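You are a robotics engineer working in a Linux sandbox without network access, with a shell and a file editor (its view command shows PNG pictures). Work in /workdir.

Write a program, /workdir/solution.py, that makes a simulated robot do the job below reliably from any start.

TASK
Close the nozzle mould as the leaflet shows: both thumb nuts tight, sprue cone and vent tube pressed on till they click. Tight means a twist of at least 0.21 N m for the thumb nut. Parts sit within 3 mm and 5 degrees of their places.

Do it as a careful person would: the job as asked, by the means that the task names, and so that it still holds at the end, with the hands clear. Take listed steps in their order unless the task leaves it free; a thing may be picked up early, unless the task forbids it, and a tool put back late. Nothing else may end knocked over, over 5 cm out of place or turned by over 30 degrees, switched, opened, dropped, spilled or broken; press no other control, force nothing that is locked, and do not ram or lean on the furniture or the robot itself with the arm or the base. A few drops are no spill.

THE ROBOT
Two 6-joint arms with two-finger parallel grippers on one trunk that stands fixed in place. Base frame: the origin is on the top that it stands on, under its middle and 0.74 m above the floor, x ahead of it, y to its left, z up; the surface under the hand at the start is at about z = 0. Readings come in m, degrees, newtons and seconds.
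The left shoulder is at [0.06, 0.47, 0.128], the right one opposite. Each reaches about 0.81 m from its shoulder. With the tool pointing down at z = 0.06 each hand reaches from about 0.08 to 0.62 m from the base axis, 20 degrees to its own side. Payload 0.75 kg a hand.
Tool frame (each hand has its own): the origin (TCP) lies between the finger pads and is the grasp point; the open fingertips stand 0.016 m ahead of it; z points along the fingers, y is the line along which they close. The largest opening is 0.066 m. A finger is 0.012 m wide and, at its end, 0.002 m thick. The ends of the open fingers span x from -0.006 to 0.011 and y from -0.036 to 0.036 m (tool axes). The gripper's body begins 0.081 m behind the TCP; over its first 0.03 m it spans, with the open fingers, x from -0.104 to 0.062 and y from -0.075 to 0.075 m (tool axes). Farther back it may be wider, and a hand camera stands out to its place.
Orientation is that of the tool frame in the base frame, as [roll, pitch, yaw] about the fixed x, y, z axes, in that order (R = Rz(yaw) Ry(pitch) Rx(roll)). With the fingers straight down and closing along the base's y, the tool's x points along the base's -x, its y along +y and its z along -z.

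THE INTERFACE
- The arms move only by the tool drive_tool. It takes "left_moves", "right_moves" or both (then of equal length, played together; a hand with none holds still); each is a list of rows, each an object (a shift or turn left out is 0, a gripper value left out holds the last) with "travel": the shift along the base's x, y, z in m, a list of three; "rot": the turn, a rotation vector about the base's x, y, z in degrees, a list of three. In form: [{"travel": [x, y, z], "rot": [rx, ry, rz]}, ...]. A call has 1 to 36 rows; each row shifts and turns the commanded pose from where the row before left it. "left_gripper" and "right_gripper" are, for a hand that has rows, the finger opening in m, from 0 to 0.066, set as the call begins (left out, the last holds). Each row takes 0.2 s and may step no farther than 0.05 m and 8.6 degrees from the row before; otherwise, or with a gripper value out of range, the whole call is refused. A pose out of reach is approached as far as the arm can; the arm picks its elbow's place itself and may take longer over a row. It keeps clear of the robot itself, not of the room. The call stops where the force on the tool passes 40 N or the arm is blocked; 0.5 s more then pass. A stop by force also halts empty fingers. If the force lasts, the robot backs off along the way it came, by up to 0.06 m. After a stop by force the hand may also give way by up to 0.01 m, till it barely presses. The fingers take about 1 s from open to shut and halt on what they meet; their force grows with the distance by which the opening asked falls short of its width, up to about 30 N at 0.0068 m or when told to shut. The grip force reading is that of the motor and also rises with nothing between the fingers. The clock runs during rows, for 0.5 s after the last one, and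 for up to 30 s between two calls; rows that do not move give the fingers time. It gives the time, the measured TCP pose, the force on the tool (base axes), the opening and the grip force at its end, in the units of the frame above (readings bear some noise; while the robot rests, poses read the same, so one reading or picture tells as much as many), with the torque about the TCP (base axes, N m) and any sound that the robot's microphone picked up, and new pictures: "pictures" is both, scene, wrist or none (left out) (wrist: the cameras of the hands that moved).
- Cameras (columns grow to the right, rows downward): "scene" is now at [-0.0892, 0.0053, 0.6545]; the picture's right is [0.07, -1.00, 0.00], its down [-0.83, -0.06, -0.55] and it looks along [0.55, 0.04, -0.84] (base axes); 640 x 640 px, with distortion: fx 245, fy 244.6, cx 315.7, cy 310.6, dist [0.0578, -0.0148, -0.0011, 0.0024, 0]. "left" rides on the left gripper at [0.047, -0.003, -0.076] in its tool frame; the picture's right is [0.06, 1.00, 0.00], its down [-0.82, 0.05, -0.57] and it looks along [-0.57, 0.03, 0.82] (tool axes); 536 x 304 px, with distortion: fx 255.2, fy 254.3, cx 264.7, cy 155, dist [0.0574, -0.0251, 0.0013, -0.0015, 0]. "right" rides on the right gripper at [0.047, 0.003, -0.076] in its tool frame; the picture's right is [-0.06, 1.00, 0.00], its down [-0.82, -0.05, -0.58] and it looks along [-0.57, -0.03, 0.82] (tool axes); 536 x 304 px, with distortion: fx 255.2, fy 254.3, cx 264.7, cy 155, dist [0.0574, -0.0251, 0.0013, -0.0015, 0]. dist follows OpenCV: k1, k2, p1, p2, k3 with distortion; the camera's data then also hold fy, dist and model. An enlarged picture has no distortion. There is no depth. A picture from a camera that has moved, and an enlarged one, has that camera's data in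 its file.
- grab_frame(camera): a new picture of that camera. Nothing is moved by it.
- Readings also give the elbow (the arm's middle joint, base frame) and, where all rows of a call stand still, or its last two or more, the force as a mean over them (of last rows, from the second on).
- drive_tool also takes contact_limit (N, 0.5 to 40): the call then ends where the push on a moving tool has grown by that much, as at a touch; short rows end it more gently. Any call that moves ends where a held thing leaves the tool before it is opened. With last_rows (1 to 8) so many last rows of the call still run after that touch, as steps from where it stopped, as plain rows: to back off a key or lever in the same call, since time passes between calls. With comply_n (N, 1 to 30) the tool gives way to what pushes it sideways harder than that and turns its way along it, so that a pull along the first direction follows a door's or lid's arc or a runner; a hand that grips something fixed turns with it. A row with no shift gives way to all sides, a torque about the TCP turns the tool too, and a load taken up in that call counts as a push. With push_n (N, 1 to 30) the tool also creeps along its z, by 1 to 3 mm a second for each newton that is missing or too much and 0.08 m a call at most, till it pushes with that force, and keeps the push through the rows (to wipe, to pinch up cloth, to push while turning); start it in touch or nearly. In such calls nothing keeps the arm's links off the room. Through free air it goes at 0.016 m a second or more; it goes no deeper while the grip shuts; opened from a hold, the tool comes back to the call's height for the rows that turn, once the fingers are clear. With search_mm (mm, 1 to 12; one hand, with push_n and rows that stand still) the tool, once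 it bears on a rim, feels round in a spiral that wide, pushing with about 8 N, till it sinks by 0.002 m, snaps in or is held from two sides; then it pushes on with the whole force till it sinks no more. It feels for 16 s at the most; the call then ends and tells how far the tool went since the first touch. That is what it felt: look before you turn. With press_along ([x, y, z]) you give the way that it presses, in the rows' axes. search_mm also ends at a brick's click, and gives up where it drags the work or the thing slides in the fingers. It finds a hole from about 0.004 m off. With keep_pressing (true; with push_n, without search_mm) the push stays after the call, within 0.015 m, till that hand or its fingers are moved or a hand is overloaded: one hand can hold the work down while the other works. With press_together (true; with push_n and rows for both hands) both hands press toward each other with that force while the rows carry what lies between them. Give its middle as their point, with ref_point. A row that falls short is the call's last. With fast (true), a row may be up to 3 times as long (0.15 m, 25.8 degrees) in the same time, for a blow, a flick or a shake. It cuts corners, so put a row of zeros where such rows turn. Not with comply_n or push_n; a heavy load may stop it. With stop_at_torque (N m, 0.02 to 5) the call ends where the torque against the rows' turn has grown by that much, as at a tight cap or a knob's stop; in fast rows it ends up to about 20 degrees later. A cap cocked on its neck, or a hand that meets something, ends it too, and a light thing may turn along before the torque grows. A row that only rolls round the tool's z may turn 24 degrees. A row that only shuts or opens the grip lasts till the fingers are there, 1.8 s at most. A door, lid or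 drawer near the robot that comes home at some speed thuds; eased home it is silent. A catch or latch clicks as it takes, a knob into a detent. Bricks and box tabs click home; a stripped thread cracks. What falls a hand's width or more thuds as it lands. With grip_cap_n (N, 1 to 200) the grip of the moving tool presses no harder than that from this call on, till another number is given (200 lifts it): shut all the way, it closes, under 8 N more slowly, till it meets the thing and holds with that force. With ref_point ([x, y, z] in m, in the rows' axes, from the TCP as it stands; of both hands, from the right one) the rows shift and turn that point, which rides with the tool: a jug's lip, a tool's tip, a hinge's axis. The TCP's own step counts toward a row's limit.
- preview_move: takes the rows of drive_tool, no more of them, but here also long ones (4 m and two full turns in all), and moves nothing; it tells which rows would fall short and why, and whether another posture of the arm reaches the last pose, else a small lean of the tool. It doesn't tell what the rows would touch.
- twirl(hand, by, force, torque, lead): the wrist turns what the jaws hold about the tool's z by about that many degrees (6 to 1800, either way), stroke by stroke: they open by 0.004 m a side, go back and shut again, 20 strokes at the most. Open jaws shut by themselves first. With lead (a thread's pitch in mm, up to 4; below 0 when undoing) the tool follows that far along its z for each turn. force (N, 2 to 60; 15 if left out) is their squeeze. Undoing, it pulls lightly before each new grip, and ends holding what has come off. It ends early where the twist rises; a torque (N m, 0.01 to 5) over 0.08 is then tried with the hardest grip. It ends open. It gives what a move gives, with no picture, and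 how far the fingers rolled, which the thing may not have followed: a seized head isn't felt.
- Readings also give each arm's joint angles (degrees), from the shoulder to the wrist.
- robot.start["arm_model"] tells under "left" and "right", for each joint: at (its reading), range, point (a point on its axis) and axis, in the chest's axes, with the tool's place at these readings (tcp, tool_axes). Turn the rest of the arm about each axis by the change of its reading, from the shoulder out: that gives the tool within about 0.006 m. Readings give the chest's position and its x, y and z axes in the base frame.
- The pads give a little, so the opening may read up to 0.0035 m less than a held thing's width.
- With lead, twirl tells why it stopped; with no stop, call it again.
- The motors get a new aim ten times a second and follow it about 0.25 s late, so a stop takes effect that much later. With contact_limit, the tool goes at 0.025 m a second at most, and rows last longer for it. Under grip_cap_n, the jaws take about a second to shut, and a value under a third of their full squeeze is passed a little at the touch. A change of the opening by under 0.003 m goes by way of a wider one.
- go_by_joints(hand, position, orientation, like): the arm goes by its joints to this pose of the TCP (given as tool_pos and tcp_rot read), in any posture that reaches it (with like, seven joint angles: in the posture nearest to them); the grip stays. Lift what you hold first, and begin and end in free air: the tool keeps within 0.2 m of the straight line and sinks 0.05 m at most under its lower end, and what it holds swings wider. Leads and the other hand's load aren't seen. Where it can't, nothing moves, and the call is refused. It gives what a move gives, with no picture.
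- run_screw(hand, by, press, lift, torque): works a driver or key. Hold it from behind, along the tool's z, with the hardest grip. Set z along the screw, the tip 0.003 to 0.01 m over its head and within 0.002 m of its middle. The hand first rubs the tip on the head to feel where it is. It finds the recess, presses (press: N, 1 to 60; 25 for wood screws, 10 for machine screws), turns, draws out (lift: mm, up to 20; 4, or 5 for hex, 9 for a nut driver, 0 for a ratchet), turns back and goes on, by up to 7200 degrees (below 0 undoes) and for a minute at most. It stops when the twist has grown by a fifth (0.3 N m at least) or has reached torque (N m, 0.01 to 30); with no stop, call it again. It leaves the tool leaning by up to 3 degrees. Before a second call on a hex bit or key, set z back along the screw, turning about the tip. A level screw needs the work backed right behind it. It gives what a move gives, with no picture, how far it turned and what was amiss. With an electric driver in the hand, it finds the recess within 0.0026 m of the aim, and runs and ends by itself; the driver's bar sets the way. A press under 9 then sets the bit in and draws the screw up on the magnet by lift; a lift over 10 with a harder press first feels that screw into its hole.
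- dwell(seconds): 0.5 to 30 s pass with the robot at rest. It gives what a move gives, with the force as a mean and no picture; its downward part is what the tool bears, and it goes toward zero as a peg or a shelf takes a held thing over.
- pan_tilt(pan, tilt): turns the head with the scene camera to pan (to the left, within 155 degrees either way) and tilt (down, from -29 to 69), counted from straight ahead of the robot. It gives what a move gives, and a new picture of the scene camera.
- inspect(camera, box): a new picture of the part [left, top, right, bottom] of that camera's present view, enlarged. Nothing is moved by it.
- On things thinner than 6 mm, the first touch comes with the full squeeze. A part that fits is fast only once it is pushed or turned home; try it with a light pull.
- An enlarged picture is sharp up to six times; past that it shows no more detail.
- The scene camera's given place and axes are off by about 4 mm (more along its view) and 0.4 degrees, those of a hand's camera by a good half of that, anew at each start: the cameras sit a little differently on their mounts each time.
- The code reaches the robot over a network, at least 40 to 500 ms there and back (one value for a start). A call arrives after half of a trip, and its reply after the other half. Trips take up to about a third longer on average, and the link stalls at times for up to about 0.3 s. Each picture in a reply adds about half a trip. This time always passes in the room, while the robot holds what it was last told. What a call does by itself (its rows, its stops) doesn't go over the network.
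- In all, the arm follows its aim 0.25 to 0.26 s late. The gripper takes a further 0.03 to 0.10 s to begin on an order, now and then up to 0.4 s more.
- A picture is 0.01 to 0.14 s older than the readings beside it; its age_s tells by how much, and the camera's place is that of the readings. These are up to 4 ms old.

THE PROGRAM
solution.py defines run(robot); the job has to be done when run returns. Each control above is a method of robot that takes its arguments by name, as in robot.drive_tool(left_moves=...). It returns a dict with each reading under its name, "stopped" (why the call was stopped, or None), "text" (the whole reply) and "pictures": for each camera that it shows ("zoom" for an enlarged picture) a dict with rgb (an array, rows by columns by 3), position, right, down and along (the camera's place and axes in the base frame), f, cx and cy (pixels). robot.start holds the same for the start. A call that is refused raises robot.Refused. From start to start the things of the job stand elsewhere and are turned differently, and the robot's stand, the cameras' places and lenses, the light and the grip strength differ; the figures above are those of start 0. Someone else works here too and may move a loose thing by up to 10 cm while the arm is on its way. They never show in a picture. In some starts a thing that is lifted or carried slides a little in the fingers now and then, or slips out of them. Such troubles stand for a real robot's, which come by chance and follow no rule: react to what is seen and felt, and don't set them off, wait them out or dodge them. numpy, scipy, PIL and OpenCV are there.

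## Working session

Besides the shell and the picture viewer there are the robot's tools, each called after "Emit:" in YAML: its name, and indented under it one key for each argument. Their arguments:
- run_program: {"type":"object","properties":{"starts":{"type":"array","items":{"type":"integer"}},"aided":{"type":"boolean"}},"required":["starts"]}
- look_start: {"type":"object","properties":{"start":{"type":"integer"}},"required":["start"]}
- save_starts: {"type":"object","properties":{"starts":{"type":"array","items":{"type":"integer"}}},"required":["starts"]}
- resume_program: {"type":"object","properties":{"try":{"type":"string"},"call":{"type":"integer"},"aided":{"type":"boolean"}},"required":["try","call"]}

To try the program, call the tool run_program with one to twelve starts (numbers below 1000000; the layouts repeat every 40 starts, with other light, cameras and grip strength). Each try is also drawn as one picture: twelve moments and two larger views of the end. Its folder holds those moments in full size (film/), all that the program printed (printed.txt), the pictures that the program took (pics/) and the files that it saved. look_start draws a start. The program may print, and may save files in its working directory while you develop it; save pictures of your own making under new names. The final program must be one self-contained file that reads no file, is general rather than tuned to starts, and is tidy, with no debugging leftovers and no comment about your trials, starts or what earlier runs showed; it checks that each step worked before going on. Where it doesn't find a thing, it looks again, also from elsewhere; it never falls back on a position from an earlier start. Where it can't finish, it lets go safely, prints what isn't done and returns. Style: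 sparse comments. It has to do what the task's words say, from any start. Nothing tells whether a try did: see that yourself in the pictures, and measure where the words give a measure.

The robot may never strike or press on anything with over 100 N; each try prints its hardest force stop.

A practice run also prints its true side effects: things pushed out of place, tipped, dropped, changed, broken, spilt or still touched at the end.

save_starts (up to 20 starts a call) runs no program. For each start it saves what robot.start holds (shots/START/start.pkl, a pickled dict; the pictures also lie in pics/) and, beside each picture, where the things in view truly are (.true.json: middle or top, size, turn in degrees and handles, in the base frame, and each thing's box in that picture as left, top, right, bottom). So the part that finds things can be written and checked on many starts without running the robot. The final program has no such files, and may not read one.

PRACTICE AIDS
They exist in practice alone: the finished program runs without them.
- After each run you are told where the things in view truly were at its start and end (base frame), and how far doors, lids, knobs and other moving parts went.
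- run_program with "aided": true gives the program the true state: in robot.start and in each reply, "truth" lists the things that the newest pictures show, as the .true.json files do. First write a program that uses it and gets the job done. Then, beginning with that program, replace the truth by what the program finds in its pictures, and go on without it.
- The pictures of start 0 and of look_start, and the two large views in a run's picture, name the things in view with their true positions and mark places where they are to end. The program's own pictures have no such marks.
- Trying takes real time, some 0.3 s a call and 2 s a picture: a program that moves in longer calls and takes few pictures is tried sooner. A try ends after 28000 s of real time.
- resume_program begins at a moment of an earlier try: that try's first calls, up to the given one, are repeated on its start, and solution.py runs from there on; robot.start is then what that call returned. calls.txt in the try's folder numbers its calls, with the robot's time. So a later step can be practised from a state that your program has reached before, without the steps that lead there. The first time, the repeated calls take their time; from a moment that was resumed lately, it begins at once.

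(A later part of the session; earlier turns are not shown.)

```bash
cd /workdir && cat src/e_vis.py src/f_find.py
```

```text
# ---------------------------------------------------------------- vision

# middle and half width of the hue in degrees, least saturation
COLOURS = {"orange": (21, 11, 0.45), "yellow": (46, 15, 0.33), "red": (358, 12, 0.35),
           "green": (152, 22, 0.23), "blue": (217, 16, 0.35)}


def tint(rgb, colour):
    """How well pixels fit a colour, from 0 to 1; without a colour all fit."""
    if colour is None:
        return np.ones(rgb.shape[:2], np.float32)
    h, s, v = np.moveaxis(cv2.cvtColor(rgb, cv2.COLOR_RGB2HSV), -1, 0)
    hue, width, least = COLOURS[colour]
    return (np.clip((width - np.abs(wrap(h - hue, 360))) / 4 + 0.5, 0, 1)
            * np.clip((s - least) / 0.1 + 0.5, 0, 1) * np.clip((s * v - 6) / 6, 0, 1))


def camera_pose(picture):
    u, _, v = np.linalg.svd(np.array([picture["right"], picture["down"], picture["along"]]).T)
    return pose(picture["position"], u @ v)


class View:
    """A picture without distortion, the pose it was taken from, and what of the robot stands in it."""

    def __init__(self, picture, T=None, screens=()):
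        self.f, self.c = picture["f"], np.array([picture["cx"], picture["cy"]], float) - 0.5
        self.T = camera_pose(picture) if T is None else T
        self.riders = [body.at(inv(self.T) @ body.T) for body in screens]
        rgb = np.asarray(picture["rgb"], np.float32)
        if "dist" in picture:
            lens, plain = (np.array([[self.f, 0, self.c[0]], [0, fy, self.c[1]], [0, 0, 1]])
                           for fy in (picture["fy"], self.f))
            maps = cv2.initUndistortRectifyMap(lens, np.array(picture["dist"], float), None, plain,
                                               rgb.shape[1::-1], cv2.CV_32FC1)
            rgb = cv2.remap(rgb, *maps, cv2.INTER_LINEAR, borderMode=cv2.BORDER_REPLICATE)
        self.rgb = cv2.GaussianBlur(rgb, (0, 0), 0.5 if "dist" in picture else 0.8)
        self.size = np.array(self.rgb.shape[1::-1])
        self.levels = {}

    def level(self, colour, blur):
        if (colour, blur) not in self.levels:
            level = tint(self.rgb, colour) if colour else np.log(self.rgb.mean(2) + 15)
            self.levels[colour, blur] = cv2.GaussianBlur(level.astype(np.float32), (0, 0), blur)
        return self.levels[colour, blur]

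    @property
    def screens(self):
        return [body.at(self.T @ body.T) for body in self.riders]

    def project(self, p):
        v = apply(inv(self.T), p)
        return v[..., :2] / np.maximum(v[..., 2:], 1e-3) * self.f + self.c

    def ray(self, uv):
        uv = (np.asarray(uv, float) - self.c) / self.f
        return np.concatenate([uv, np.ones_like(uv[..., :1])], -1) @ self.T[:3, :3].T

    def on_level(self, uv, z):
        d = self.ray(uv)
        return self.T[:3, 3] + d * (z - self.T[2, 3]) / np.minimum(d[..., 2:], -1e-3)

    def shows(self, uv, margin=3):
        return np.all((uv > margin) & (uv < self.size - 1 - margin), -1)

    def sample(self, uv, image=None):
        return cv2.remap(self.rgb if image is None else image, uv.astype(np.float32), None,
                         cv2.INTER_LINEAR, borderMode=cv2.BORDER_REPLICATE)

    def hidden(self, points, bodies, slack=0.6 * MM):
        eye = self.T[:3, 3]
        rays = points - eye
        far = norm(rays)
        out = np.zeros(len(points), bool)
        for body in bodies:
            near = np.flatnonzero(~out & (norm(np.cross(rays, body.middle - eye)) < body.shape.radius * far))
            if not len(near):
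                continue
            a, b, c = np.moveaxis(apply(body.T, body.shape.tris) - eye, 1, 0)
            dual = np.stack([np.cross(b, c), np.cross(c, a), np.cross(a, b)])
            volume = (dual[0] * a).sum(1)
            front = volume < -1e-14
            w = (dual[:, front] / volume[front, None]) @ rays[near].T
            out[near] = ((w.min(0) >= 0) & (w.sum(0) > 1 + slack / far[near])).any(0)
        return out

    def silhouette(self, bodies):
        mask = np.zeros(self.rgb.shape[:2], np.uint8)
        for body in bodies:
            tris = apply(body.T, body.shape.tris)
            uv = self.project(tris[((tris - self.T[:3, 3]) @ self.T[:3, 2]).min(1) > 5 * MM])
            for tri in (np.clip(uv, -2e4, 2e4) * 16).round().astype(np.int32):
                cv2.fillConvexPoly(mask, tri, 1, shift=4)
        return mask


class Trace:
    """Points along the edges that a body shows in a view, and the steps in the picture near them."""

    def __init__(self, view, body, others=(), spacing=4.0, most=500):
        self.view, self.body = view, body
        shape = body.shape
        eye = apply(inv(body.T), view.T[:3, 3])
        facing = (shape.normals * (eye - shape.ends.mean(1))[:, None]).sum(2) > 0
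        rim = facing[:, 0] != facing[:, 1]
        edge = np.flatnonzero(rim | (shape.sharp & facing.all(1)))
        ends = apply(body.T, shape.ends[edge])
        ahead = ((ends - view.T[:3, 3]) @ view.T[:3, 2]).min(1) > 0.01
        edge, uv = edge[ahead], view.project(ends[ahead])
        length = np.minimum(norm(uv[:, 1] - uv[:, 0]), 1500)
        total = np.r_[0, np.cumsum(length)]
        at = np.arange(spacing / 2, total[-1], spacing)
        k = np.searchsorted(total, at) - 1
        edge, share = edge[k], ((at - total[k]) / length[k])[:, None]
        local = shape.ends[edge, 0] * (1 - share) + shape.ends[edge, 1] * share
        across = unit(uv[k, 1] - uv[k, 0]) @ [[0, -1], [1, 0]]
        uv = view.project(apply(body.T, local))
        proud = apply(body.T, local + unit(shape.normals[edge].sum(1)) * 0.1 * MM)
        across *= np.where(((view.project(proud) - uv) * across).sum(1) < 0, -1, 1)[:, None]
        widths = np.abs(((view.project(apply(body.T, shape.beside[edge])) - uv[:, None]) * across[:, None]).sum(2))
        keep = np.flatnonzero(view.shows(uv) & (rim[edge] | (widths.min(1) > 1.2)))
        keep = keep[~view.hidden(proud[keep], [body] + [b for b in others if b is not body] + view.screens)]
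        keep = keep[::len(keep) // most + 1]
        self.edge, self.share = edge[keep], share[keep]
        self.local, self.across, self.uv, self.rim = local[keep], across[keep], uv[keep], rim[edge[keep]]

    def search(self, reach, lax=0.0):
        reach = int(np.ceil(reach)) + 3
        steps = np.arange(-reach, reach + 1)
        uv = self.uv[:, None] + steps[:, None] * self.across[:, None]
        along = (self.across @ [[0, 1], [-1, 0]])[:, None] * 1.5
        rgb = (self.view.sample(uv - along) + self.view.sample(uv) + self.view.sample(uv + along)) / 3
        own = tint(rgb, self.body.colour)
        if self.body.colour:
            own = np.maximum(own, np.clip((rgb.max(2) - 235) / 30, lax, 0.5))
        slope = norm(rgb[:, 2:] - rgb[:, :-2]) / 2
        before, here, after = slope[:, 1:-3], slope[:, 2:-2], slope[:, 3:-1]
        peak = (here > before) & (here >= after) & self.view.shows(uv[:, 3:-3], 2)
        self.offset = steps[3:-3] + np.where(peak, (after - before) / np.maximum(4 * here - 2 * before - 2 * after, 1e-6), 0)
        inner, outer = own[:, 1:-5], own[:, 6:]
        fits = np.where(self.rim[:, None], inner, np.maximum(inner, outer))
        if self.body.colour:
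            fits = fits * np.where(self.rim[:, None], 1 - 0.7 * outer, 0.1 + 0.5 * np.minimum(inner, outer))
        else:
            # next to the table a grey body ends where its shadow begins
            low = self.rim & (apply(self.body.T, self.local)[:, 2] < 4 * MM)
            fits = np.where(low[:, None] & (rgb[:, 4:-2].sum(2) > rgb[:, 2:-4].sum(2)), 0.2, 1)
        self.worth = peak * fits * np.clip((here - 1.5) / (here + 4), 0, 1)

    def match(self, sigma):
        """Distance in pixels from each point to its likeliest step, and the weight of that match."""
        moved = ((self.view.project(apply(self.body.T, self.local)) - self.uv) * self.across).sum(1)
        miss = self.offset - moved[:, None]
        weight = self.worth / (1 + (miss / sigma) ** 2 / 3) ** 2
        pick = np.arange(len(miss)), weight.argmax(1)
        return miss[pick], weight[pick]

    def pull(self):
        """The points, and how many pixels across its edge each goes per metre."""
        p = apply(self.body.T, self.local)
        v = apply(inv(self.view.T), p)
        g = np.c_[self.across, -(self.across * v[:, :2]).sum(1) / v[:, 2]] * self.view.f / v[:, 2:]
        return p, g @ self.view.T[:3, :3].T


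def spread(shift, turn):
    """Covariance of a pose from its deviations in mm and degrees."""
    return np.diag(np.r_[np.ones(3) * shift * MM, np.ones(3) * turn * DEG] ** 2)


class Fit:
    """Moves the free bodies and views, each held by a prior covariance, till edges and pictures agree."""

    def __init__(self, pairs, free, others=(), reach=12.0, lax=0.0):
        self.things = list(free)
        prior = [thing.T.copy() for thing in self.things]
        n = 6 * len(prior)
        stiff = np.zeros((n, n))
        for i, thing in enumerate(self.things):
            stiff[6 * i:6 * i + 6, 6 * i:6 * i + 6] = np.linalg.inv(free[thing])
        others = list(dict.fromkeys(list(others) + [body for _, body in pairs]))
        self.H = stiff
        sigmas = [s for s in (16, 8, 4, 2, 1) if s <= reach / 2] + [0.6]
        for sigma in sigmas:
            self.traces = [t for t in (Trace(view, body, others) for view, body in pairs) if len(t.uv) > 3]
            for trace in self.traces:
                trace.search(2.5 * sigma + 1, lax)
            for _ in range(4 if n else 0):
                H = stiff.copy()
                g = stiff @ np.concatenate([gap(T, thing.T) for T, thing in zip(prior, self.things)])
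                for trace in self.traces:
                    miss, weight = trace.match(sigma)
                    J = self.jacobian(trace)
                    weighted = J.T * weight / max(sigma, 1.0) ** 2
                    H += weighted @ J
                    g += weighted @ miss
                step = np.linalg.solve(H, g)
                for i, thing in enumerate(self.things):
                    thing.T = nudged(thing.T, step[6 * i:6 * i + 6])
                self.H = H

    def jacobian(self, trace):
        p, g = trace.pull()
        J = np.zeros((len(p), 6 * len(self.things)))
        for i, thing in enumerate(self.things):
            sign = (thing is trace.body) - (thing is trace.view)
            if sign:
                J[:, 6 * i:6 * i + 6] = sign * np.c_[g, np.cross(p - thing.T[:3, 3], g)]
        return J

    def cov(self, thing):
        i = 6 * self.things.index(thing)
        return np.linalg.inv(self.H)[i:i + 6, i:i + 6]

    def support(self, body=None, creases=False):
        """How many outline points lie on a step of the picture, and their share."""
        hits = [np.zeros(0, bool)]
        for t in self.traces:
            if body in (None, t.body):
                miss, weight = t.match(1.0)
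                hit = (np.abs(miss) < 1.0) & (weight > 0.03)
                hits.append(hit if creases else hit[t.rim])
        hits = np.concatenate(hits)
        return int(hits.sum()), hits.sum() / max(len(hits), 1)


def best_shift(view, bodies, others, reach):
    """The shift in pixels that lays the bodies' edges best on those of the picture, and its score."""
    step = max(1.0, reach / 14)
    grid = np.arange(-reach, reach + step / 2, step)
    shifts = np.stack(np.meshgrid(grid, grid), -1).reshape(-1, 2)
    score, count = np.zeros(len(shifts)), 1
    for body in bodies:
        t = Trace(view, body, others, spacing=max(4.0, 2 * step), most=250)
        if len(t.uv) < 4:
            continue
        level = view.level(body.colour, 0.6 * step)
        uv, across = t.uv[:, None] + shifts, t.across[:, None] * (step + 0.5)
        drop = (view.sample(uv - across, level) - view.sample(uv + across, level)) * view.shows(uv)
        score += drop[t.rim].sum(0) if body.colour else np.minimum(np.abs(drop), 0.4).sum(0) * 2
        count += t.rim.sum() if body.colour else len(t.uv)
    best = np.argmax(score * (1 - 0.1 * (norm(shifts) / reach) ** 2) - 1e-6 * norm(shifts))
    return shifts[best], score[best] / np.sqrt(count)


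def aim_view(view, bodies, others, reach, rolls=(0,)):
    """Turns a view whose direction is doubtful towards the bodies' edges."""
    def aimed(T, reach):
        view.T = T
        uv = np.clip(view.project(bodies[0].middle), 0, view.size)
        shift, score = best_shift(view, bodies, others, reach)
        return nudged(T, np.r_[0, 0, 0, np.cross(unit(view.ray(uv + shift)), unit(view.ray(uv)))]), score

    starts = [nudged(view.T, np.r_[0, 0, 0, 0, 0, roll * DEG]) for roll in rolls]
    view.T = max((aimed(aimed(T, reach)[0], reach / 2) for T in starts), key=lambda s: s[1])[0]


# ---------------------------------------------------------------- finding things

def on_table(shift, turn):
    return spread([shift, shift, 0.05], [0.02, 0.02, turn])


def within_reach(p):
    x, y = p[..., 0], p[..., 1]
    return (x > -0.08) & (x < 0.76) & (y > -0.56) & (y < 0.72) & (np.hypot(x, y) > 0.068)


def patches(view, part, known):
    """Where the picture has the part's colour and no known thing explains it: mask, valid pixels, patches."""
    ground = view.on_level(np.stack(np.meshgrid(*map(np.arange, view.size)), -1), 0.0)
    free = within_reach(ground) & (view.silhouette(view.screens) == 0)
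    rivals = [b for b in known if part.colour in (None, b.colour) or b.kind == "leaflet"]
    rivals += [Body(SHAPES["spigots"], b.T) for b in known if b.kind == "lid"]
    free &= cv2.dilate(view.silhouette(rivals), np.ones((5, 5), np.uint8)) == 0
    if part.colour or not free.any():
        mask = tint(view.rgb, part.colour) * free
    else:
        grey = view.rgb.min(2)
        table = np.median(grey[free])
        table = np.clip(cv2.medianBlur(grey.astype(np.uint8), 101), 0.8 * table, 1.25 * table)
        mask = np.clip((grey / table - 1.2) / 0.25, 0, 1) * free
    solid = cv2.morphologyEx((mask > 0.4).astype(np.uint8), cv2.MORPH_CLOSE, np.ones((3, 3), np.uint8))
    _, _, boxes, centres = cv2.connectedComponentsWithStats(solid)
    found = []
    for k in 1 + np.argsort(-boxes[1:, 4])[:12]:
        seed = view.on_level(centres[k], min(part.shape.middle[2], 0.025))
        scale = view.f / ((seed - view.T[:3, 3]) @ view.T[:3, 2])
        if boxes[k, 4] > 0.1 * np.prod((part.shape.high - part.shape.low)[:2]) * scale ** 2:
            found.append((seed, boxes[k]))
    return mask, free.astype(np.float32), found


def sightings(view, part, known):
    """Rough poses of a part standing on the table, the likeliest first."""
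    mask, free, seeds = patches(view, part, known)
    found = []
    for seed, box in seeds:
        yaws = np.arange(0, part.period, (5 if part.colour is None else 10) * DEG)
        if part.kind == "leaflet":
            yaws = np.arange(-120, -59, 4) * DEG
        for _ in range(2):
            score, T = max((overlap(view, part, seed, yaw, mask, free, box) for yaw in yaws), key=lambda s: s[0])
            seed, yaws = apply(T, part.shape.middle), yaw_of(T) + np.arange(-6, 7, 2) * DEG
        found.append((score, T))
    return [T for score, T in sorted(found, key=lambda s: -s[0]) if score > 0.15]


def overlap(view, part, seed, yaw, mask, free, box):
    """Slides the part's silhouette over a patch of the mask; gives the best agreement and its pose."""
    T = upright(seed[0], seed[1], 0, yaw) @ pose(-part.shape.middle * [1, 1, 0])
    shadow = view.silhouette([part.at(T)])
    halo = cv2.dilate(shadow, np.ones((7, 7), np.uint8))
    x, y, w, h = cv2.boundingRect(halo)
    if not w:
        return 0.0, T
    inside, ring = (m[y:y + h, x:x + w].astype(np.float32) for m in (shadow, halo - shadow))
    corner = np.array([box[0] - w, box[1] - h])
    mask, free = (cv2.warpAffine(m.astype(np.float32), np.c_[np.eye(2), -corner], (int(box[2]) + 2 * w, int(box[3]) + 2 * h))
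                  for m in (mask, free))
    hit, seen, spill = (cv2.matchTemplate(a, b, cv2.TM_CCORR) for a, b in ((mask, inside), (free, inside), (mask, ring)))
    score = hit / (0.8 * seen + 0.2 * inside.sum()) - spill / max(ring.sum(), 1)
    _, best, _, place = cv2.minMaxLoc(score)
    p = np.r_[seed[:2], min(part.shape.middle[2], 0.02)]
    return best, shifted(T, view.on_level(view.project(p) + corner + place - [x, y], p[2]) - p)


def turned(body, degrees):
    middle = pose(body.shape.middle)
    return body.at(body.T @ middle @ upright(0, 0, 0, degrees * DEG) @ inv(middle))


def brass_share(view, lid):
    rgb = view.rgb[view.silhouette([Body(SHAPES["spigots"], lid.T)]) > 0]
    return np.sum(rgb[:, 0] > 1.5 * rgb[:, 2]) / max(len(rgb), 1)


def merit(fit, body):
    """How well the pictures bear out a body's pose."""
    count, share = fit.support(body, creases=True)
    brass = [brass_share(t.view, body) for t in fit.traces if body.shape is SHAPES["lid"]]
    return share * count / (count + 12) + 0.15 * np.mean(brass or 0) + 10 * min(body.hull[:, 2].min() + 0.004, 0)


def settle(view, part, T, others, reach=16):
    """Fits a part that stands near pose T, also turned; gives the share of its edges that are seen and the pose."""
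    turns = {"clip": range(0, 360, 30), "half": (0, 180), "nut": (0, 12, 24), "core": (0, 20, -20)}
    tries = []
    for turn in turns.get(part.kind, (0,)):
        body = turned(part.at(T), turn)
        uv = view.project(body.middle) + best_shift(view, [body], others, reach)[0]
        body.T = shifted(body.T, view.on_level(uv, body.middle[2]) - body.middle)
        count, share = Fit([(view, body)], {body: spread(4, [0.3, 0.3, 10])}, others, reach).support(creases=True)
        tries.append((share * min(count / 20, 1), body))
    share, body = max(tries, key=lambda s: s[0])
    if part.kind == "lid":
        body = max(body, turned(body, 180), key=lambda b: brass_share(view, b))
        share *= brass_share(view, body) > 0.4
    middle = view.on_level(view.project(body.middle), part.shape.middle[2])
    return share, upright(*middle, yaw_of(body.T)) @ pose(-part.shape.middle)


def along_ray(view, part, R, uv, others):
    """The part in this attitude behind a pixel, as far from the camera as the table and other things allow."""
    T = part.landed(pose(R=R) @ pose(-part.shape.middle))
    body = part.at(shifted(T, view.on_level(uv, apply(T, part.shape.middle)[2]) * [1, 1, 0]))
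    for _ in range(40):
        if clearance([body], others, 0.0) > -0.003:
            break
        body.T = shifted(body.T, -unit(view.ray(uv)) * 0.003)
    return body


def attitudes(part, askew):
    if askew:
        turns = np.random.default_rng(0).normal(size=(300 if part.round else 800, 4))
        return [rot(unit(q[:3]) * 2 * np.arctan2(norm(q[:3]), q[3])) for q in turns]
    return [rot(Z * yaw) @ rest[:3, :3] for _, rest in part.rests
            for yaw in np.arange(0, part.period if abs(rest[2, 2]) > 0.99 else 2 * np.pi, 12 * DEG)]


def guesses(view, part, seeds, others, askew):
    """Poses of a fallen part near the seeds, with the merit of each."""
    rough = []
    for seed in seeds:
        uv = view.project(seed)
        reach = round(max(0.018, 0.4 * part.shape.radius) * view.f / norm(seeds[0] - view.T[:3, 3]))
        for R in attitudes(part, askew):
            shift, score = best_shift(view, [along_ray(view, part, R, uv, others)], others, reach)
            rough.append((score, R, uv + shift))
    starts, found = [], []
    for _, R, uv in sorted(rough, key=lambda s: -s[0]):
        if len(starts) < 24 and sum(R[2] @ b.T[2, :3] > 0.99 for b in starts) < 5:
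            starts.append(along_ray(view, part, R, uv, others))
    for _ in range(2):
        for body in starts:
            fit = Fit([(view, body)], {body: spread(3, 15 if askew else [4, 4, 10])}, others, 24, 0.1)
            found.append((merit(fit, body), along_ray(view, part, body.T[:3, :3], view.project(body.middle), others)))
        found.sort(key=lambda s: -s[0])
        centre = pose(part.shape.boxes[0].mean(0))
        starts = [part.at(found[0][1].T @ centre @ pose(R=rot(axis * np.pi)) @ inv(centre)) for axis in (X, Y, Z)]
    return found
```

```bash
cd /workdir && cat src/g_arm.py
```

```text
# ---------------------------------------------------------------- an arm

class Trouble(Exception):
    pass


class NoWay(Trouble):
    pass


class Lost(Trouble):
    pass


SAG = np.array([0, 2.0, 1.5, 4, 8, 0]) * DEG  # of a joint, for each metre of lever
DRAG = np.array([0.15, 0.5, 0.25, 0.05, 0.12, 0.15]) * DEG
WANDER = spread(1.2, 0.35)
PLAY = spread(0.3, 0.1)
OPEN = 0.066
ROLL = 166 * DEG  # how far the last joint is used either way


class Arm:
    """Drives one arm to true poses, learning from its pictures how these differ from the readings."""

    def __init__(self, robot, side):
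        self.robot, self.side = robot, side
        self.link = Linkage(robot.start["arm_model"][side], np.array(robot.start["chest position"]))
        # joint offsets, flex of four joints, shift of the foot, and a remainder that holds only nearby
        self.error = np.zeros(19)
        self.distrust()
        self.q = self.order = self.load = self.hold = None
        self.bias, self.heard, self.adrift = np.zeros(6), "", True
        self.take(robot.start)
        self.aim = self.T
        self.mount = self.find_mount(robot.start["pictures"][side])
        self.foot = Body(FOOT, pose(self.link.shoulder * [1, 1, 0]))
        out = np.sign(self.link.shoulder[1])
        self.home = pose(self.link.shoulder + [0.23, out * 0.13, 0.12], pointing_down(0))

    def distrust(self):
        self.cov = np.diag(np.r_[np.array([1.2, 1.2, 1.5, 2, 2, 3, 1, 1, 3, 3]) * DEG, [3 * MM] * 3, np.zeros(6)] ** 2)
        self.cov[13:, 13:] = WANDER
        self.tuned = False

    def find_mount(self, picture):
        """The camera's pose on the hand, from how it sees the fingers."""
        view = View(picture, inv(self.link.tool(self.q)) @ camera_pose(picture))
        fingers, level, score = self.fingers(np.eye(4), self.width), view.level(None, 1.5), 0
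        shifts = np.mgrid[-8:8.1:0.8, -7.2:7.3:0.8, -13:13.1].reshape(3, -1).T * MM
        for tip in fingers[::2]:
            t = Trace(view, tip, fingers, spacing=8)
            uv, out = view.project(apply(tip.T, t.local[t.rim])[:, None] - shifts), t.across[t.rim, None] * 2
            score += np.tanh(3 * (view.sample(uv + out, level) - view.sample(uv - out, level))).sum(0)
        view.T = shifted(view.T, shifts[np.argmax(score)])
        Fit([(view, tip) for tip in fingers[::2]], {view: spread(1.5, 0.15)}, fingers, reach=4)
        return view.T

    def take(self, reply):
        self.reply = reply
        self.heard += str(reply.get("heard", ""))
        self.picture = reply.get("pictures", {}).get(self.side)
        self.width = reply[self.side + "_gripper_width"]
        q = self.link.solve(pose(reply[self.side + "_tool_pos"], euler(reply[self.side + "_tcp_rot"])), -1)
        joints = self.link.zero + self.link.sign * np.array(reply[self.side + "_joint angles"])[[0, 1, 3, 4, 5, 6]] * DEG
        if q is None or np.abs(q - joints).max() > DEG:
            q = joints
        if self.q is not None:
            keep = np.r_[np.ones(13), np.full(6, np.exp(-norm(q - self.q) / (60 * DEG)))]
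            self.error *= keep
            self.cov *= np.outer(keep, keep)
            self.cov[13:, 13:] += (1 - keep[-1] ** 2) * WANDER + PLAY
        self.q = q

    def offsets(self, q):
        return self.error[:6] + np.r_[0, self.error[6:10], 0] * self.link.jacobian(q)[2]

    def true(self, q):
        return nudged(shifted(self.link.tool(q + self.offsets(q)), self.error[10:13]), self.error[13:])

    @property
    def T(self):
        return self.true(self.q)

    def joints(self, T, margin=4 * DEG):
        """The readings at which the tool truly has this pose, or None."""
        q = self.link.solve(shifted(nudged(T, -self.error[13:]), -self.error[10:13]), -1)
        if q is None:
            return None
        q = q - self.offsets(q - self.offsets(q))
        low, high = self.link.limits.T
        return q if np.all((q > low + margin) & (q < high - margin)) and q[2] > 8 * DEG + 1.5 * margin else None

    def doubt(self, point):
        """How the pose of a point on the hand depends on the errors, and its covariance."""
        J = self.link.jacobian(self.q)
        J = np.c_[J, (J * J[2])[:, 1:5], np.eye(6)[:, :3], np.eye(6)]
        J[:3] += np.cross(J[3:].T, point - self.T[:3, 3]).T
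        return J, J @ self.cov @ J.T

    def learn(self, expected, seen, cov):
        J, S = self.doubt(expected[:3, 3])
        gain = self.cov @ J.T @ np.linalg.inv(S)
        self.error += gain @ gap(seen, expected)
        self.cov -= gain @ (S - cov) @ gain.T * 0.97
        self.cov = (self.cov + self.cov.T) / 2

    @staticmethod
    def fingers(T, width):
        return [Body(shape, T @ pose(Y * side * width / 2)) for side in FINGERS for shape in FINGERS[side]]

    def frame(self, q):
        points, axes, _ = self.link.frames(q + self.error[:6])
        along = unit(points[2:4] - points[1:3])
        return [Body(LIMB, pose(p, np.c_[np.cross(axes[1], z), axes[1], z])) for p, z in zip(points[1:3], along)] + [
            Body(PALM, self.true(q))]

    def bodies(self, q=None):
        frame = self.frame(self.q if q is None else q)
        T = frame[-1].T
        return frame + self.fingers(T, self.width) + ([self.load.at(T @ self.hold)] if self.load else [])

    def off_foot(self, q, width):
        """How far the hand stays outside the space that the robot keeps free round the arm's foot."""
        T = self.link.tool(q)
        return clearance(self.fingers(T, width) + [Body(PALM, T)], [self.foot], 0.06) - 0.012

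    def view(self):
        if self.picture is None:
            self.picture = self.robot.grab_frame(camera=self.side)["pictures"][self.side]
        return View(self.picture, self.T @ self.mount, self.fingers(self.T, self.width - 0.6 * MM))

    def sync(self):
        """Makes the commanded pose known again; needs free air."""
        place, turn = (self.reply[self.side + key] for key in ("_tool_pos", "_tcp_rot"))
        order = pose(place + Z * 0.006, euler(turn))
        try:
            self.take(self.robot.go_by_joints(hand=self.side, position=order[:3, 3].tolist(), orientation=list(turn),
                                              like=list(self.reply[self.side + "_joint angles"])))
            self.order, self.adrift, self.bias = order, False, np.zeros(6)
        except self.robot.Refused:
            self.order = order if self.order is None else self.order

    def send(self, orders, picture=False, **options):
        rows = []
        for order in orders:
            step = gap(order, self.order)
            n = int(max(norm(step[:3]) / 0.048, norm(step[3:]) / (8.4 * DEG))) + 1
            rows += [{"travel": (step[:3] / n).round(7).tolist(), "rot": (step[3:] / n / DEG).round(5).tolist()}] * n
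            self.order = order
        for first in range(0, len(rows), 36):
            if picture and first + 36 >= len(rows):
                options["pictures"] = "wrist"
            self.take(self.robot.drive_tool(**{self.side + "_moves": rows[first:first + 36]}, **options))
            if not self.arrived():
                return False
        return True

    def arrived(self):
        if self.reply["stopped"] or "out of reach" in self.reply["text"]:
            self.order, self.aim, self.adrift = self.link.tool(self.q), self.T, True
            return False
        return True

    def drive(self, path, free=True, picture=False):
        """Follows true poses; in free air a stop is trouble, and the arm's lag is learnt."""
        orders, last, way = [], self.q, np.zeros(6)
        for T in path:
            q = self.joints(T, 2 * DEG)
            if q is None:
                raise NoWay(f"a pose is out of the {self.side} arm's reach")
            way = np.clip(way + (q - last) / (0.4 * DEG), -1, 1)
            orders.append(self.link.tool(q + SAG * self.link.jacobian(q)[2] + DRAG * way + self.bias))
            last = q
        self.aim = path[-1]
        done = self.send(orders + orders[-1:] * 2, picture)
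        if free and not done:
            raise Trouble(f"the {self.side} arm was stopped on its way: {self.reply['stopped'] or 'out of reach'}")
        if free:
            self.bias += np.clip(0.35 * (last - self.q), -DEG, DEG)
        return done

    def line(self, goal, start=None, step=0.015):
        start = self.aim if start is None else start
        d = gap(goal, start)
        n = int(max(norm(d[:3]) / step, norm(d[3:]) / (6 * DEG))) + 1
        return [nudged(start, d * (i + 1) / n) for i in range(n)]

    def move(self, goal, step=0.015, **options):
        return self.drive(self.line(goal, step=step), **options)

    @property
    def holding(self):
        return self.load is not None and self.width > 0.004

    def grip(self, width, picture=False):
        if abs(width - self.width) < 0.002 and not picture:
            return
        rows = 4 + int(abs(width - self.width) / 0.015)
        self.send([self.order] * rows, picture, **{self.side + "_gripper": float(np.clip(width, 0, OPEN))})

    def roll(self, angle, width=None, picture=False, lead=0.0):
        """Sets the opening, then turns the last joint alone; on a thread it bears down, to keep the work still."""
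        n, axis, sink = int(abs(angle) / (22 * DEG)) + 1, self.order[:3, 2], lead * angle
        rest, down, up = ({"travel": (axis * way).round(7).tolist()} for way in (0, 0.004, sink - 0.004))
        rows = [{"rot": (axis * angle / n / DEG).round(5).tolist()}] * n
        options = {"pictures": "wrist"} if picture else {}
        if lead:
            rows = [down, rest] + rows + [rest, up]
        if width is not None:
            options[self.side + "_gripper"] = float(width)
            rows = [rest] * 5 + rows
        self.take(self.robot.drive_tool(**{self.side + "_moves": rows + [rest]}, **options))
        self.order, self.aim = (T @ upright(0, 0, sink, angle) for T in (self.order, self.aim))
        return self.arrived()

    @property
    def twist(self):
        return -np.dot(self.reply[self.side + "_torque"], self.link.tool(self.q)[:3, 2])

    def raised(self, T, height=0.0):
        """The pose at this height or above, drawn in or set upright as far as the reach demands."""
        T = shifted(T, Z * max(height - T[2, 3], 0))
        inward, down = unit((self.link.shoulder - T[:3, 3]) * [1, 1, 0]), rotvec(swing(T[:3, 2], -Z))
        for share in np.linspace(0, 1, 60):
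            for V in (shifted(T, inward * 0.24 * share), nudged(T, np.r_[0, 0, 0, down * share])):
                if self.joints(V, 6 * DEG) is not None:
                    return V
        raise NoWay(f"a pose is out of the {self.side} arm's reach")

    def route(self, goal, others):
        best = -1.0, None
        for height in max(self.aim[2, 3], goal[2, 3]) + np.arange(0, 0.16, 0.025):
            try:
                a, b = self.raised(self.aim, height), self.raised(goal, height)
            except NoWay:
                continue
            qa, qb = self.joints(a), self.joints(b)
            n = int(max(np.abs(qa - qb)[:3].max() / (4 * DEG), np.abs(qa - qb)[[0, 5]].sum() / (8 * DEG))) + 1
            for tuck in (0, 0.06, 0.12):
                path = []
                for share in np.linspace(0, 1, n + 1):
                    T = self.true(qa + (qb - qa) * share)
                    inward = unit((self.link.shoulder - T[:3, 3]) * [1, 1, 0])
                    path.append(shifted(T, inward * tuck * np.sin(share * np.pi)))
                angles = [self.joints(T) for T in path]
                if any(q is None for q in angles):
                    continue
                room = min(min(clearance(self.bodies(q), others), self.off_foot(q, self.width)) for q in angles)
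                if room > best[0] + 0.002:
                    best = room, self.line(a, step=0.03) + path + [b] + self.line(goal, b, step=0.025)
                if room > 0.022:
                    return best[1]
        if best[0] < 0.006:
            raise NoWay(f"the {self.side} arm has no free way")
        return best[1]

    def travel(self, goal, others, picture=False):
        self.drive(self.route(goal, others), picture=picture)
```

```bash
cd /workdir && cat src/h_bench.py
```

```text
# ---------------------------------------------------------------- what is where

class Bench:
    def __init__(self, robot):
        self.robot = robot
        self.left, self.right = self.arms = Arm(robot, "left"), Arm(robot, "right")
        self.things = [Part(kind) for kind in "leaflet plate lid half half core clip clip tube nut nut cone".split()]
        self.leaflet, self.plate, self.lid = self.things[:3]
        self.scene = robot.start["pictures"]["scene"]

    def standing(self, but=None):
        return [p for p in self.things if p.T is not None and p not in (but, self.left.load, self.right.load)]

    def mould(self, but=None):
        return [p for p in self.standing(but) if p is self.plate or p.seat]

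    def obstacles(self, arm, but=None):
        other = self.right if arm is self.left else self.left
        return self.standing(but) + MAST + other.bodies() + [other.foot]

    def travel(self, arm, goal, picture=False):
        for other in self.arms:
            if other is not arm:
                self.park(other)
        arm.travel(goal, self.obstacles(arm), picture)

    def park(self, arm):
        if arm.aim is not arm.home:
            arm.travel(arm.home, self.obstacles(arm))

    def scene_view(self, picture):
        hands = [b for arm in self.arms for b in arm.frame(arm.q) + arm.fingers(arm.T, arm.width) + [arm.foot]]
        return View(picture, screens=MAST + hands)

    def close_up(self, body):
        camera = self.scene
        v = apply(inv(camera_pose(camera)), body.middle)
        lens = np.array([[camera["f"], 0, camera["cx"]], [0, camera["fy"], camera["cy"]], [0, 0, 1]])
        uv = cv2.projectPoints(v[None], np.zeros(3), np.zeros(3), lens, np.array(camera["dist"], float))[0].ravel()
        size = np.array(camera["rgb"].shape[1::-1])
        half = np.clip(camera["f"] * (body.shape.radius + 0.03) / v[2], size.min() / 12, size.min() / 2)
        uv = np.clip(uv, half, size - half)
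        reply = self.robot.inspect(camera="scene", box=np.r_[uv - half, uv + half].tolist())
        return self.scene_view(reply["pictures"]["zoom"])

    def overviews(self):
        for arm in self.arms:
            self.park(arm)
        for pan, tilt in ((6, 56), (35, 52), (-30, 52), (4, 66)):
            self.scene = self.robot.pan_tilt(pan=pan, tilt=tilt)["pictures"]["scene"]
            yield self.scene_view(self.scene)

    def survey(self):
        """Finds the things that stand on the table."""
        for view in self.overviews():
            for part in self.things:
                for T in sightings(view, part, self.standing())[:3] if part.T is None else ():
                    near = view if part is self.leaflet else self.close_up(part.at(T))
                    share, T = settle(near, part, T, self.standing())
                    note('found', part.kind, share, T[:2, 3], yaw_of(T) / DEG)
                    if share > 0.62:
                        part.T = T
                        break
            if len(self.standing()) == len(self.things):
                return

    def review(self):
        """Looks for the loose parts that are no longer where they were."""
        for part in self.things[2:]:
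            if part.T is not None and not part.seat:
                view = self.close_up(part)
                fit = Fit([(view, part)], {view: spread(4, 0.2)}, self.standing(), 32, 0.1)
                count, share = fit.support(part, creases=True)
                note('review', part.kind, count, share)
                if share < 0.6 and sum(len(t.uv) for t in fit.traces) > 25:
                    part.T = None
        for part in self.things[2:]:
            if part.T is None:
                self.find(part, thorough=False)

    def follow_mould(self):
        """Sees whether the mould has slid; if so, the arms learn their errors anew."""
        next(self.overviews())
        view, plate, mould = self.close_up(self.plate), self.plate, self.mould()
        eye, tries = view.T, []
        for turn in (0, -5, 5):
            view.T = turned(plate, turn).T @ inv(plate.T) @ eye
            uv = view.project(plate.middle) + best_shift(view, mould, self.standing(), 45)[0]
            view.T = shifted(view.T, plate.middle - view.on_level(uv, plate.middle[2]))
            fit = Fit([(view, p) for p in mould], {view: on_table(20, 4)}, self.standing())
            tries.append((fit.support()[1], eye @ inv(view.T)))
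        share, slide = max(tries, key=lambda s: s[0])
        note('FOLLOW', share, gap(slide @ plate.T, plate.T) / U)
        if share > 0.6 and norm(apply(slide, plate.hull) - plate.hull).max() > 4 * MM:
            for p in mould:
                p.T = upright(*(slide @ p.T)[:2, 3], p.T[2, 3], yaw_of(slide @ p.T))
            for arm in self.arms:
                arm.distrust()

    def find(self, part, thorough=True, hints=()):
        """Finds a part however it lies."""
        best = 0.55, None
        for found in self.search(part, thorough, hints):
            best = max(best, found, key=lambda s: s[0])
            if best[0] > 0.72:
                break
        part.T = best[1]
        return part.T is not None

    def search(self, part, thorough, hints):
        """Poses of a part with their merits: as the head sees them, then as the hands' cameras do."""
        view = next(self.overviews())
        if hints:
            yield self.confirm(part, self.close_up(self.plate), [part.at(T) for T in hints])
        rough = [] if part.colour else sightings(view, part, self.standing())[:2]
        seeds = [apply(T, part.shape.middle) for T in rough]
        seeds += [s for s, _ in patches(view, part, self.standing())[2][:3] if all(norm(s - r) > 0.015 for r in seeds)]
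        for seed in seeds:
            yield self.identify(part, self.close_up(part.at(pose(seed - part.shape.middle))), [seed])
        if not thorough:
            return
        if not part.colour:
            grid = np.mgrid[-0.105:0.11:0.03, -0.06:0.1:0.03, 0.02:0.03].reshape(3, -1).T
            yield self.identify(part, self.close_up(self.plate), apply(self.plate.T, grid))
        places = [(self.plate.middle, turn) for turn in (-100, 0, 100)]
        places += [(np.array([x, y, 0.0]), 0) for y in (0.45, 0.15, -0.15, -0.45) for x in (0.12, 0.32, 0.52)
                   if x > 0.2 or abs(y) < 0.2]
        for point, turn in places:
            if view := self.peer(self.nearest(point), point, turn, 0.2):
                for seed, _ in patches(view, part, self.standing())[2][:2]:
                    yield self.identify(part, view, [seed])

    def identify(self, part, view, seeds):
        found = guesses(view, part, seeds, self.standing(), False)
        if found[0][0] < 0.78:
            found += guesses(view, part, [found[0][1].middle], self.standing(), True)
            found.sort(key=lambda s: -s[0])
        shot(view, [found[0][1]], self.standing(), 'guess', part.kind, [(m, tilt_of(b.T) / DEG) for m, b in found[:5]])
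        return self.confirm(part, view, [body for _, body in found[:10]]) if found[0][0] > 0.45 else (0, None)

    def confirm(self, part, view, bodies):
        """Decides between poses of a part with a second picture, taken by a hand."""
        point, others = bodies[0].middle, self.standing()
        arm = self.nearest(point)
        views = {view: spread(4, 0.3)}
        for turn in (-50, 50):
            second = self.peer(arm, point, turn, max(0.12, 2 * part.shape.radius))
            if second:
                views[second] = arm.doubt(second.T[:3, 3])[1]
        before, tries = {v: v.T for v in views}, []
        for body in bodies:
            second = list(views)[-1]
            uv = second.project(body.middle) + best_shift(second, [body], others, 20)[0]
            shift = second.on_level(uv, body.middle[2]) - body.middle
            body.T, view.T = shifted(body.T, shift), shifted(view.T, shift)
            fit = Fit([(v, body) for v in views], {**views, body: spread(6, 8)}, others, 20, 0.1)
            tries.append((merit(fit, body), body, {v: v.T for v in views}))
            for v in views:
                v.T = before[v]
        best, body, poses = max(tries, key=lambda s: s[0])
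        for k, v in enumerate(views): v.T = poses[v]; shot(v, [body], others, f'confirm{k}', best)
        angle, _, rest = part.nearest_rest(body.T)
        note('CONFIRM', part.kind, sorted([(m, tilt_of(b.T) / DEG) for m, b, _ in tries])[::-1][:4], body.middle / MM, 'off rest', angle / DEG, body.hull[:, 2].min() / MM, truth(part.kind, body.middle))
        propped = clearance([part.at(rest)], others) < 0.002 and (
            angle * part.shape.radius > 0.003 or body.hull[:, 2].min() > 0.005)
        return best, body.T if propped or angle > 10 * DEG else rest

    def nearest(self, point):
        arm = self.left if point[1] > 0 else self.right
        self.tune(arm)
        return arm

    def viewpoint(self, arm, point, turn, distance):
        out = (point - arm.link.shoulder) * [1, 1, 0]
        lean = np.clip(np.arctan2(norm(out) - 0.42, 0.33), 0, 40 * DEG) - np.clip((0.22 - norm(out)) / 0.3, 0, 0.4)
        R = rot(np.cross(unit(out), Z) * lean) @ pointing_down(np.arctan2(out[1], out[0]) + turn * DEG)
        return arm.raised(pose(point - R[:, 2] * distance + R[:, 0] * 0.04, R), max(0.15, distance - 0.03))

    def peer(self, arm, point, turn, distance):
        """A hand's picture of a point, if the hand gets there."""
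        try:
            arm.grip(OPEN)
            self.travel(arm, self.viewpoint(arm, point, turn, distance), picture=True)
        except NoWay:
            return None
        self.look(arm)
        return arm.view()

    def look(self, arm, part=None):
        """Corrects the hand's pose, its load and the things near it from its picture."""
        view = arm.view()
        if arm.load:
            self.check_load(arm, view)
        expected, others = view.T, self.standing()
        doubt = arm.doubt(expected[:3, 3])[1]
        blur = view.f * (np.sqrt(np.diag(doubt)[:3].max()) / 0.2 + np.sqrt(np.diag(doubt)[3:].max()))
        marks = [p for p in others if p is not self.leaflet and norm(p.middle - expected[:3, 3]) < 0.45
                 and (blur > 10 or len(Trace(view, p, others).uv) > 10)]
        before = {p: p.T for p in marks}
        if blur > 6 and marks:
            aim_view(view, marks, others, min(2.5 * blur, 60), (0,) if blur < 15 else range(-9, 10, 3))
        aimed, trials = view.T, [marks] * bool(marks)
        while marks := trials and trials.pop():
            free = {p: on_table(0.3, 0.3) if p.seat else on_table(2.5, 2) if p.flat else spread(2, 1.5)
                    for p in marks if p is not self.plate}
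            fit = Fit([(view, p) for p in marks], {view: doubt, **free}, others, 16 if blur > 3 or part else 8, 0.12)
            support = {p: fit.support(p) for p in marks}
            good = [p for p in marks if support[p][0] >= 6 and support[p][1] > 0.45]
            if good == marks:
                arm.learn(expected, view.T, fit.cov(view) + spread(0.15, 0.06))
                break
            if good:
                trials += [good] + [[part]] * (part in marks and part not in good)
            view.T = aimed
            for p, T in before.items():
                p.T = T
        for p in marks:
            p.T, step = before[p], gap(p.T, before[p])
            p.T = nudged(p.T, step * [1, 1, 0, 0, 0, 1] if p.seat or p.flat else step)
        shot(view, list(before), others, 'look', f'blur {blur:.1f}', gap(view.T, expected) / U, {p.kind: fit.support(p) for p in marks}, [p.kind for p in before if p not in marks])
        return marks

    def look_at_mould(self, arm, part=None):
        if not set(self.look(arm, part)) & set(self.mould()):
            raise Lost("the mould is not seen")

    def check_load(self, arm, view):
        part, tool = arm.load, arm.T
        if not arm.holding:
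            raise Lost(f"the {part.kind} slipped out")

        def fitted(x, z, pitch, loose):
            held = part.at(tool @ pose(PINCH + [x * MM, 0, z * MM], rot(Y * pitch * DEG)) @ pose(-PINCH) @ arm.hold)
            lever = np.kron(np.eye(2), tool[:3, :3])
            lever[:3, 3:] = np.cross(tool[:3, :3].T, held.T[:3, 3] - apply(tool, PINCH)).T
            doubt = lever @ spread([0.7 * loose, 0.4, 0.7 * loose], [0.5 * loose, 1.5 * loose, 0.7 * loose]) @ lever.T
            count, share = Fit([(view, held)], {held: doubt}, self.standing(), 11 * loose, 0.3).support()
            return count ** 0.5 * share * (1 if loose == 1 else 0.88), share, held

        tries = [fitted(0, 0, 0, 1)]
        for enough, slides in ((0.8, [(0, 0, 0)]),
                               (0.72, [(7, 0, 0), (-7, 0, 0), (0, 7, 0), (0, 0, 12), (0, 0, -12)]),
                               (0.6, [(x, 4, pitch) for x in (0, 12, -12) for pitch in range(-75, 76, 15)])):
            if max(t[1] for t in tries) < enough:
                tries += [fitted(*slide, 3) for slide in slides]
        _, share, held = max(tries, key=lambda s: s[0])
        shot(view, [held], self.standing(), 'hold', len(tries), share, gap(inv(tool) @ held.T, arm.hold) / U)
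        if share < 0.5:
            raise Lost(f"the {part.kind} is not seen in the fingers")
        arm.hold = inv(tool) @ held.T
        view.riders.append(held.at(inv(view.T) @ held.T))

    def look_from_head(self, arm):
        """Corrects the hand's pose from how the head sees its load over the mould."""
        held = arm.load.at(arm.T @ arm.hold)
        view, expected = self.close_up(self.plate), held.T
        mould, others = self.mould(), self.standing() + [held]
        Fit([(view, p) for p in mould], {view: spread(3, 0.3)}, others)
        fit = Fit([(view, p) for p in mould + [held]], {view: spread(3, 0.3), held: arm.doubt(expected[:3, 3])[1]}, others)
        count, share = fit.support(held)
        shot(view, mould + [held], others, 'head', (count, share), fit.support(self.plate), gap(held.T, expected) / U)
        if count > 30 and share > 0.55 and fit.support(self.plate)[1] > 0.5:
            arm.learn(expected, held.T, fit.cov(held) + spread(0.2, 0.1))

    def examine(self, arm, part, doubt):
        """The pose of a part on the mould as the hand and the head see it together, or None."""
        hand, head = arm.view(), self.close_up(self.plate)
        body = part.at(part.T)
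        mould, others = self.mould(part), self.standing(part) + [body]
        views = {hand: arm.doubt(hand.T[:3, 3])[1], head: spread(3, 0.3)}
        Fit([(v, p) for v in views for p in mould], views, others)
        fit = Fit([(v, p) for v in views for p in mould + [body]], {**views, body: doubt}, others, 16, 0.25)
        count, share = fit.support(body)
        for v in views: shot(v, mould + [body], others, 'exam' + 'hH'[v is head], (count, share), gap(body.T, part.T) / U)
        return body.T if count > 15 and share > 0.55 else None

    def tune(self, arm):
        """Looks at the mould from several sides to learn the arm's errors."""
        seen, turns = 0, [-30, 30, -75, 75, 0]
        while not arm.tuned:
            if not turns:
                raise Trouble(f"the {arm.side} hand's camera does not show the mould")
            self.travel(arm, self.viewpoint(arm, self.plate.T[:3, 3], turns.pop(), 0.22), picture=True)
            seen += self.plate in self.look(arm)
            arm.tuned = seen == 3
```

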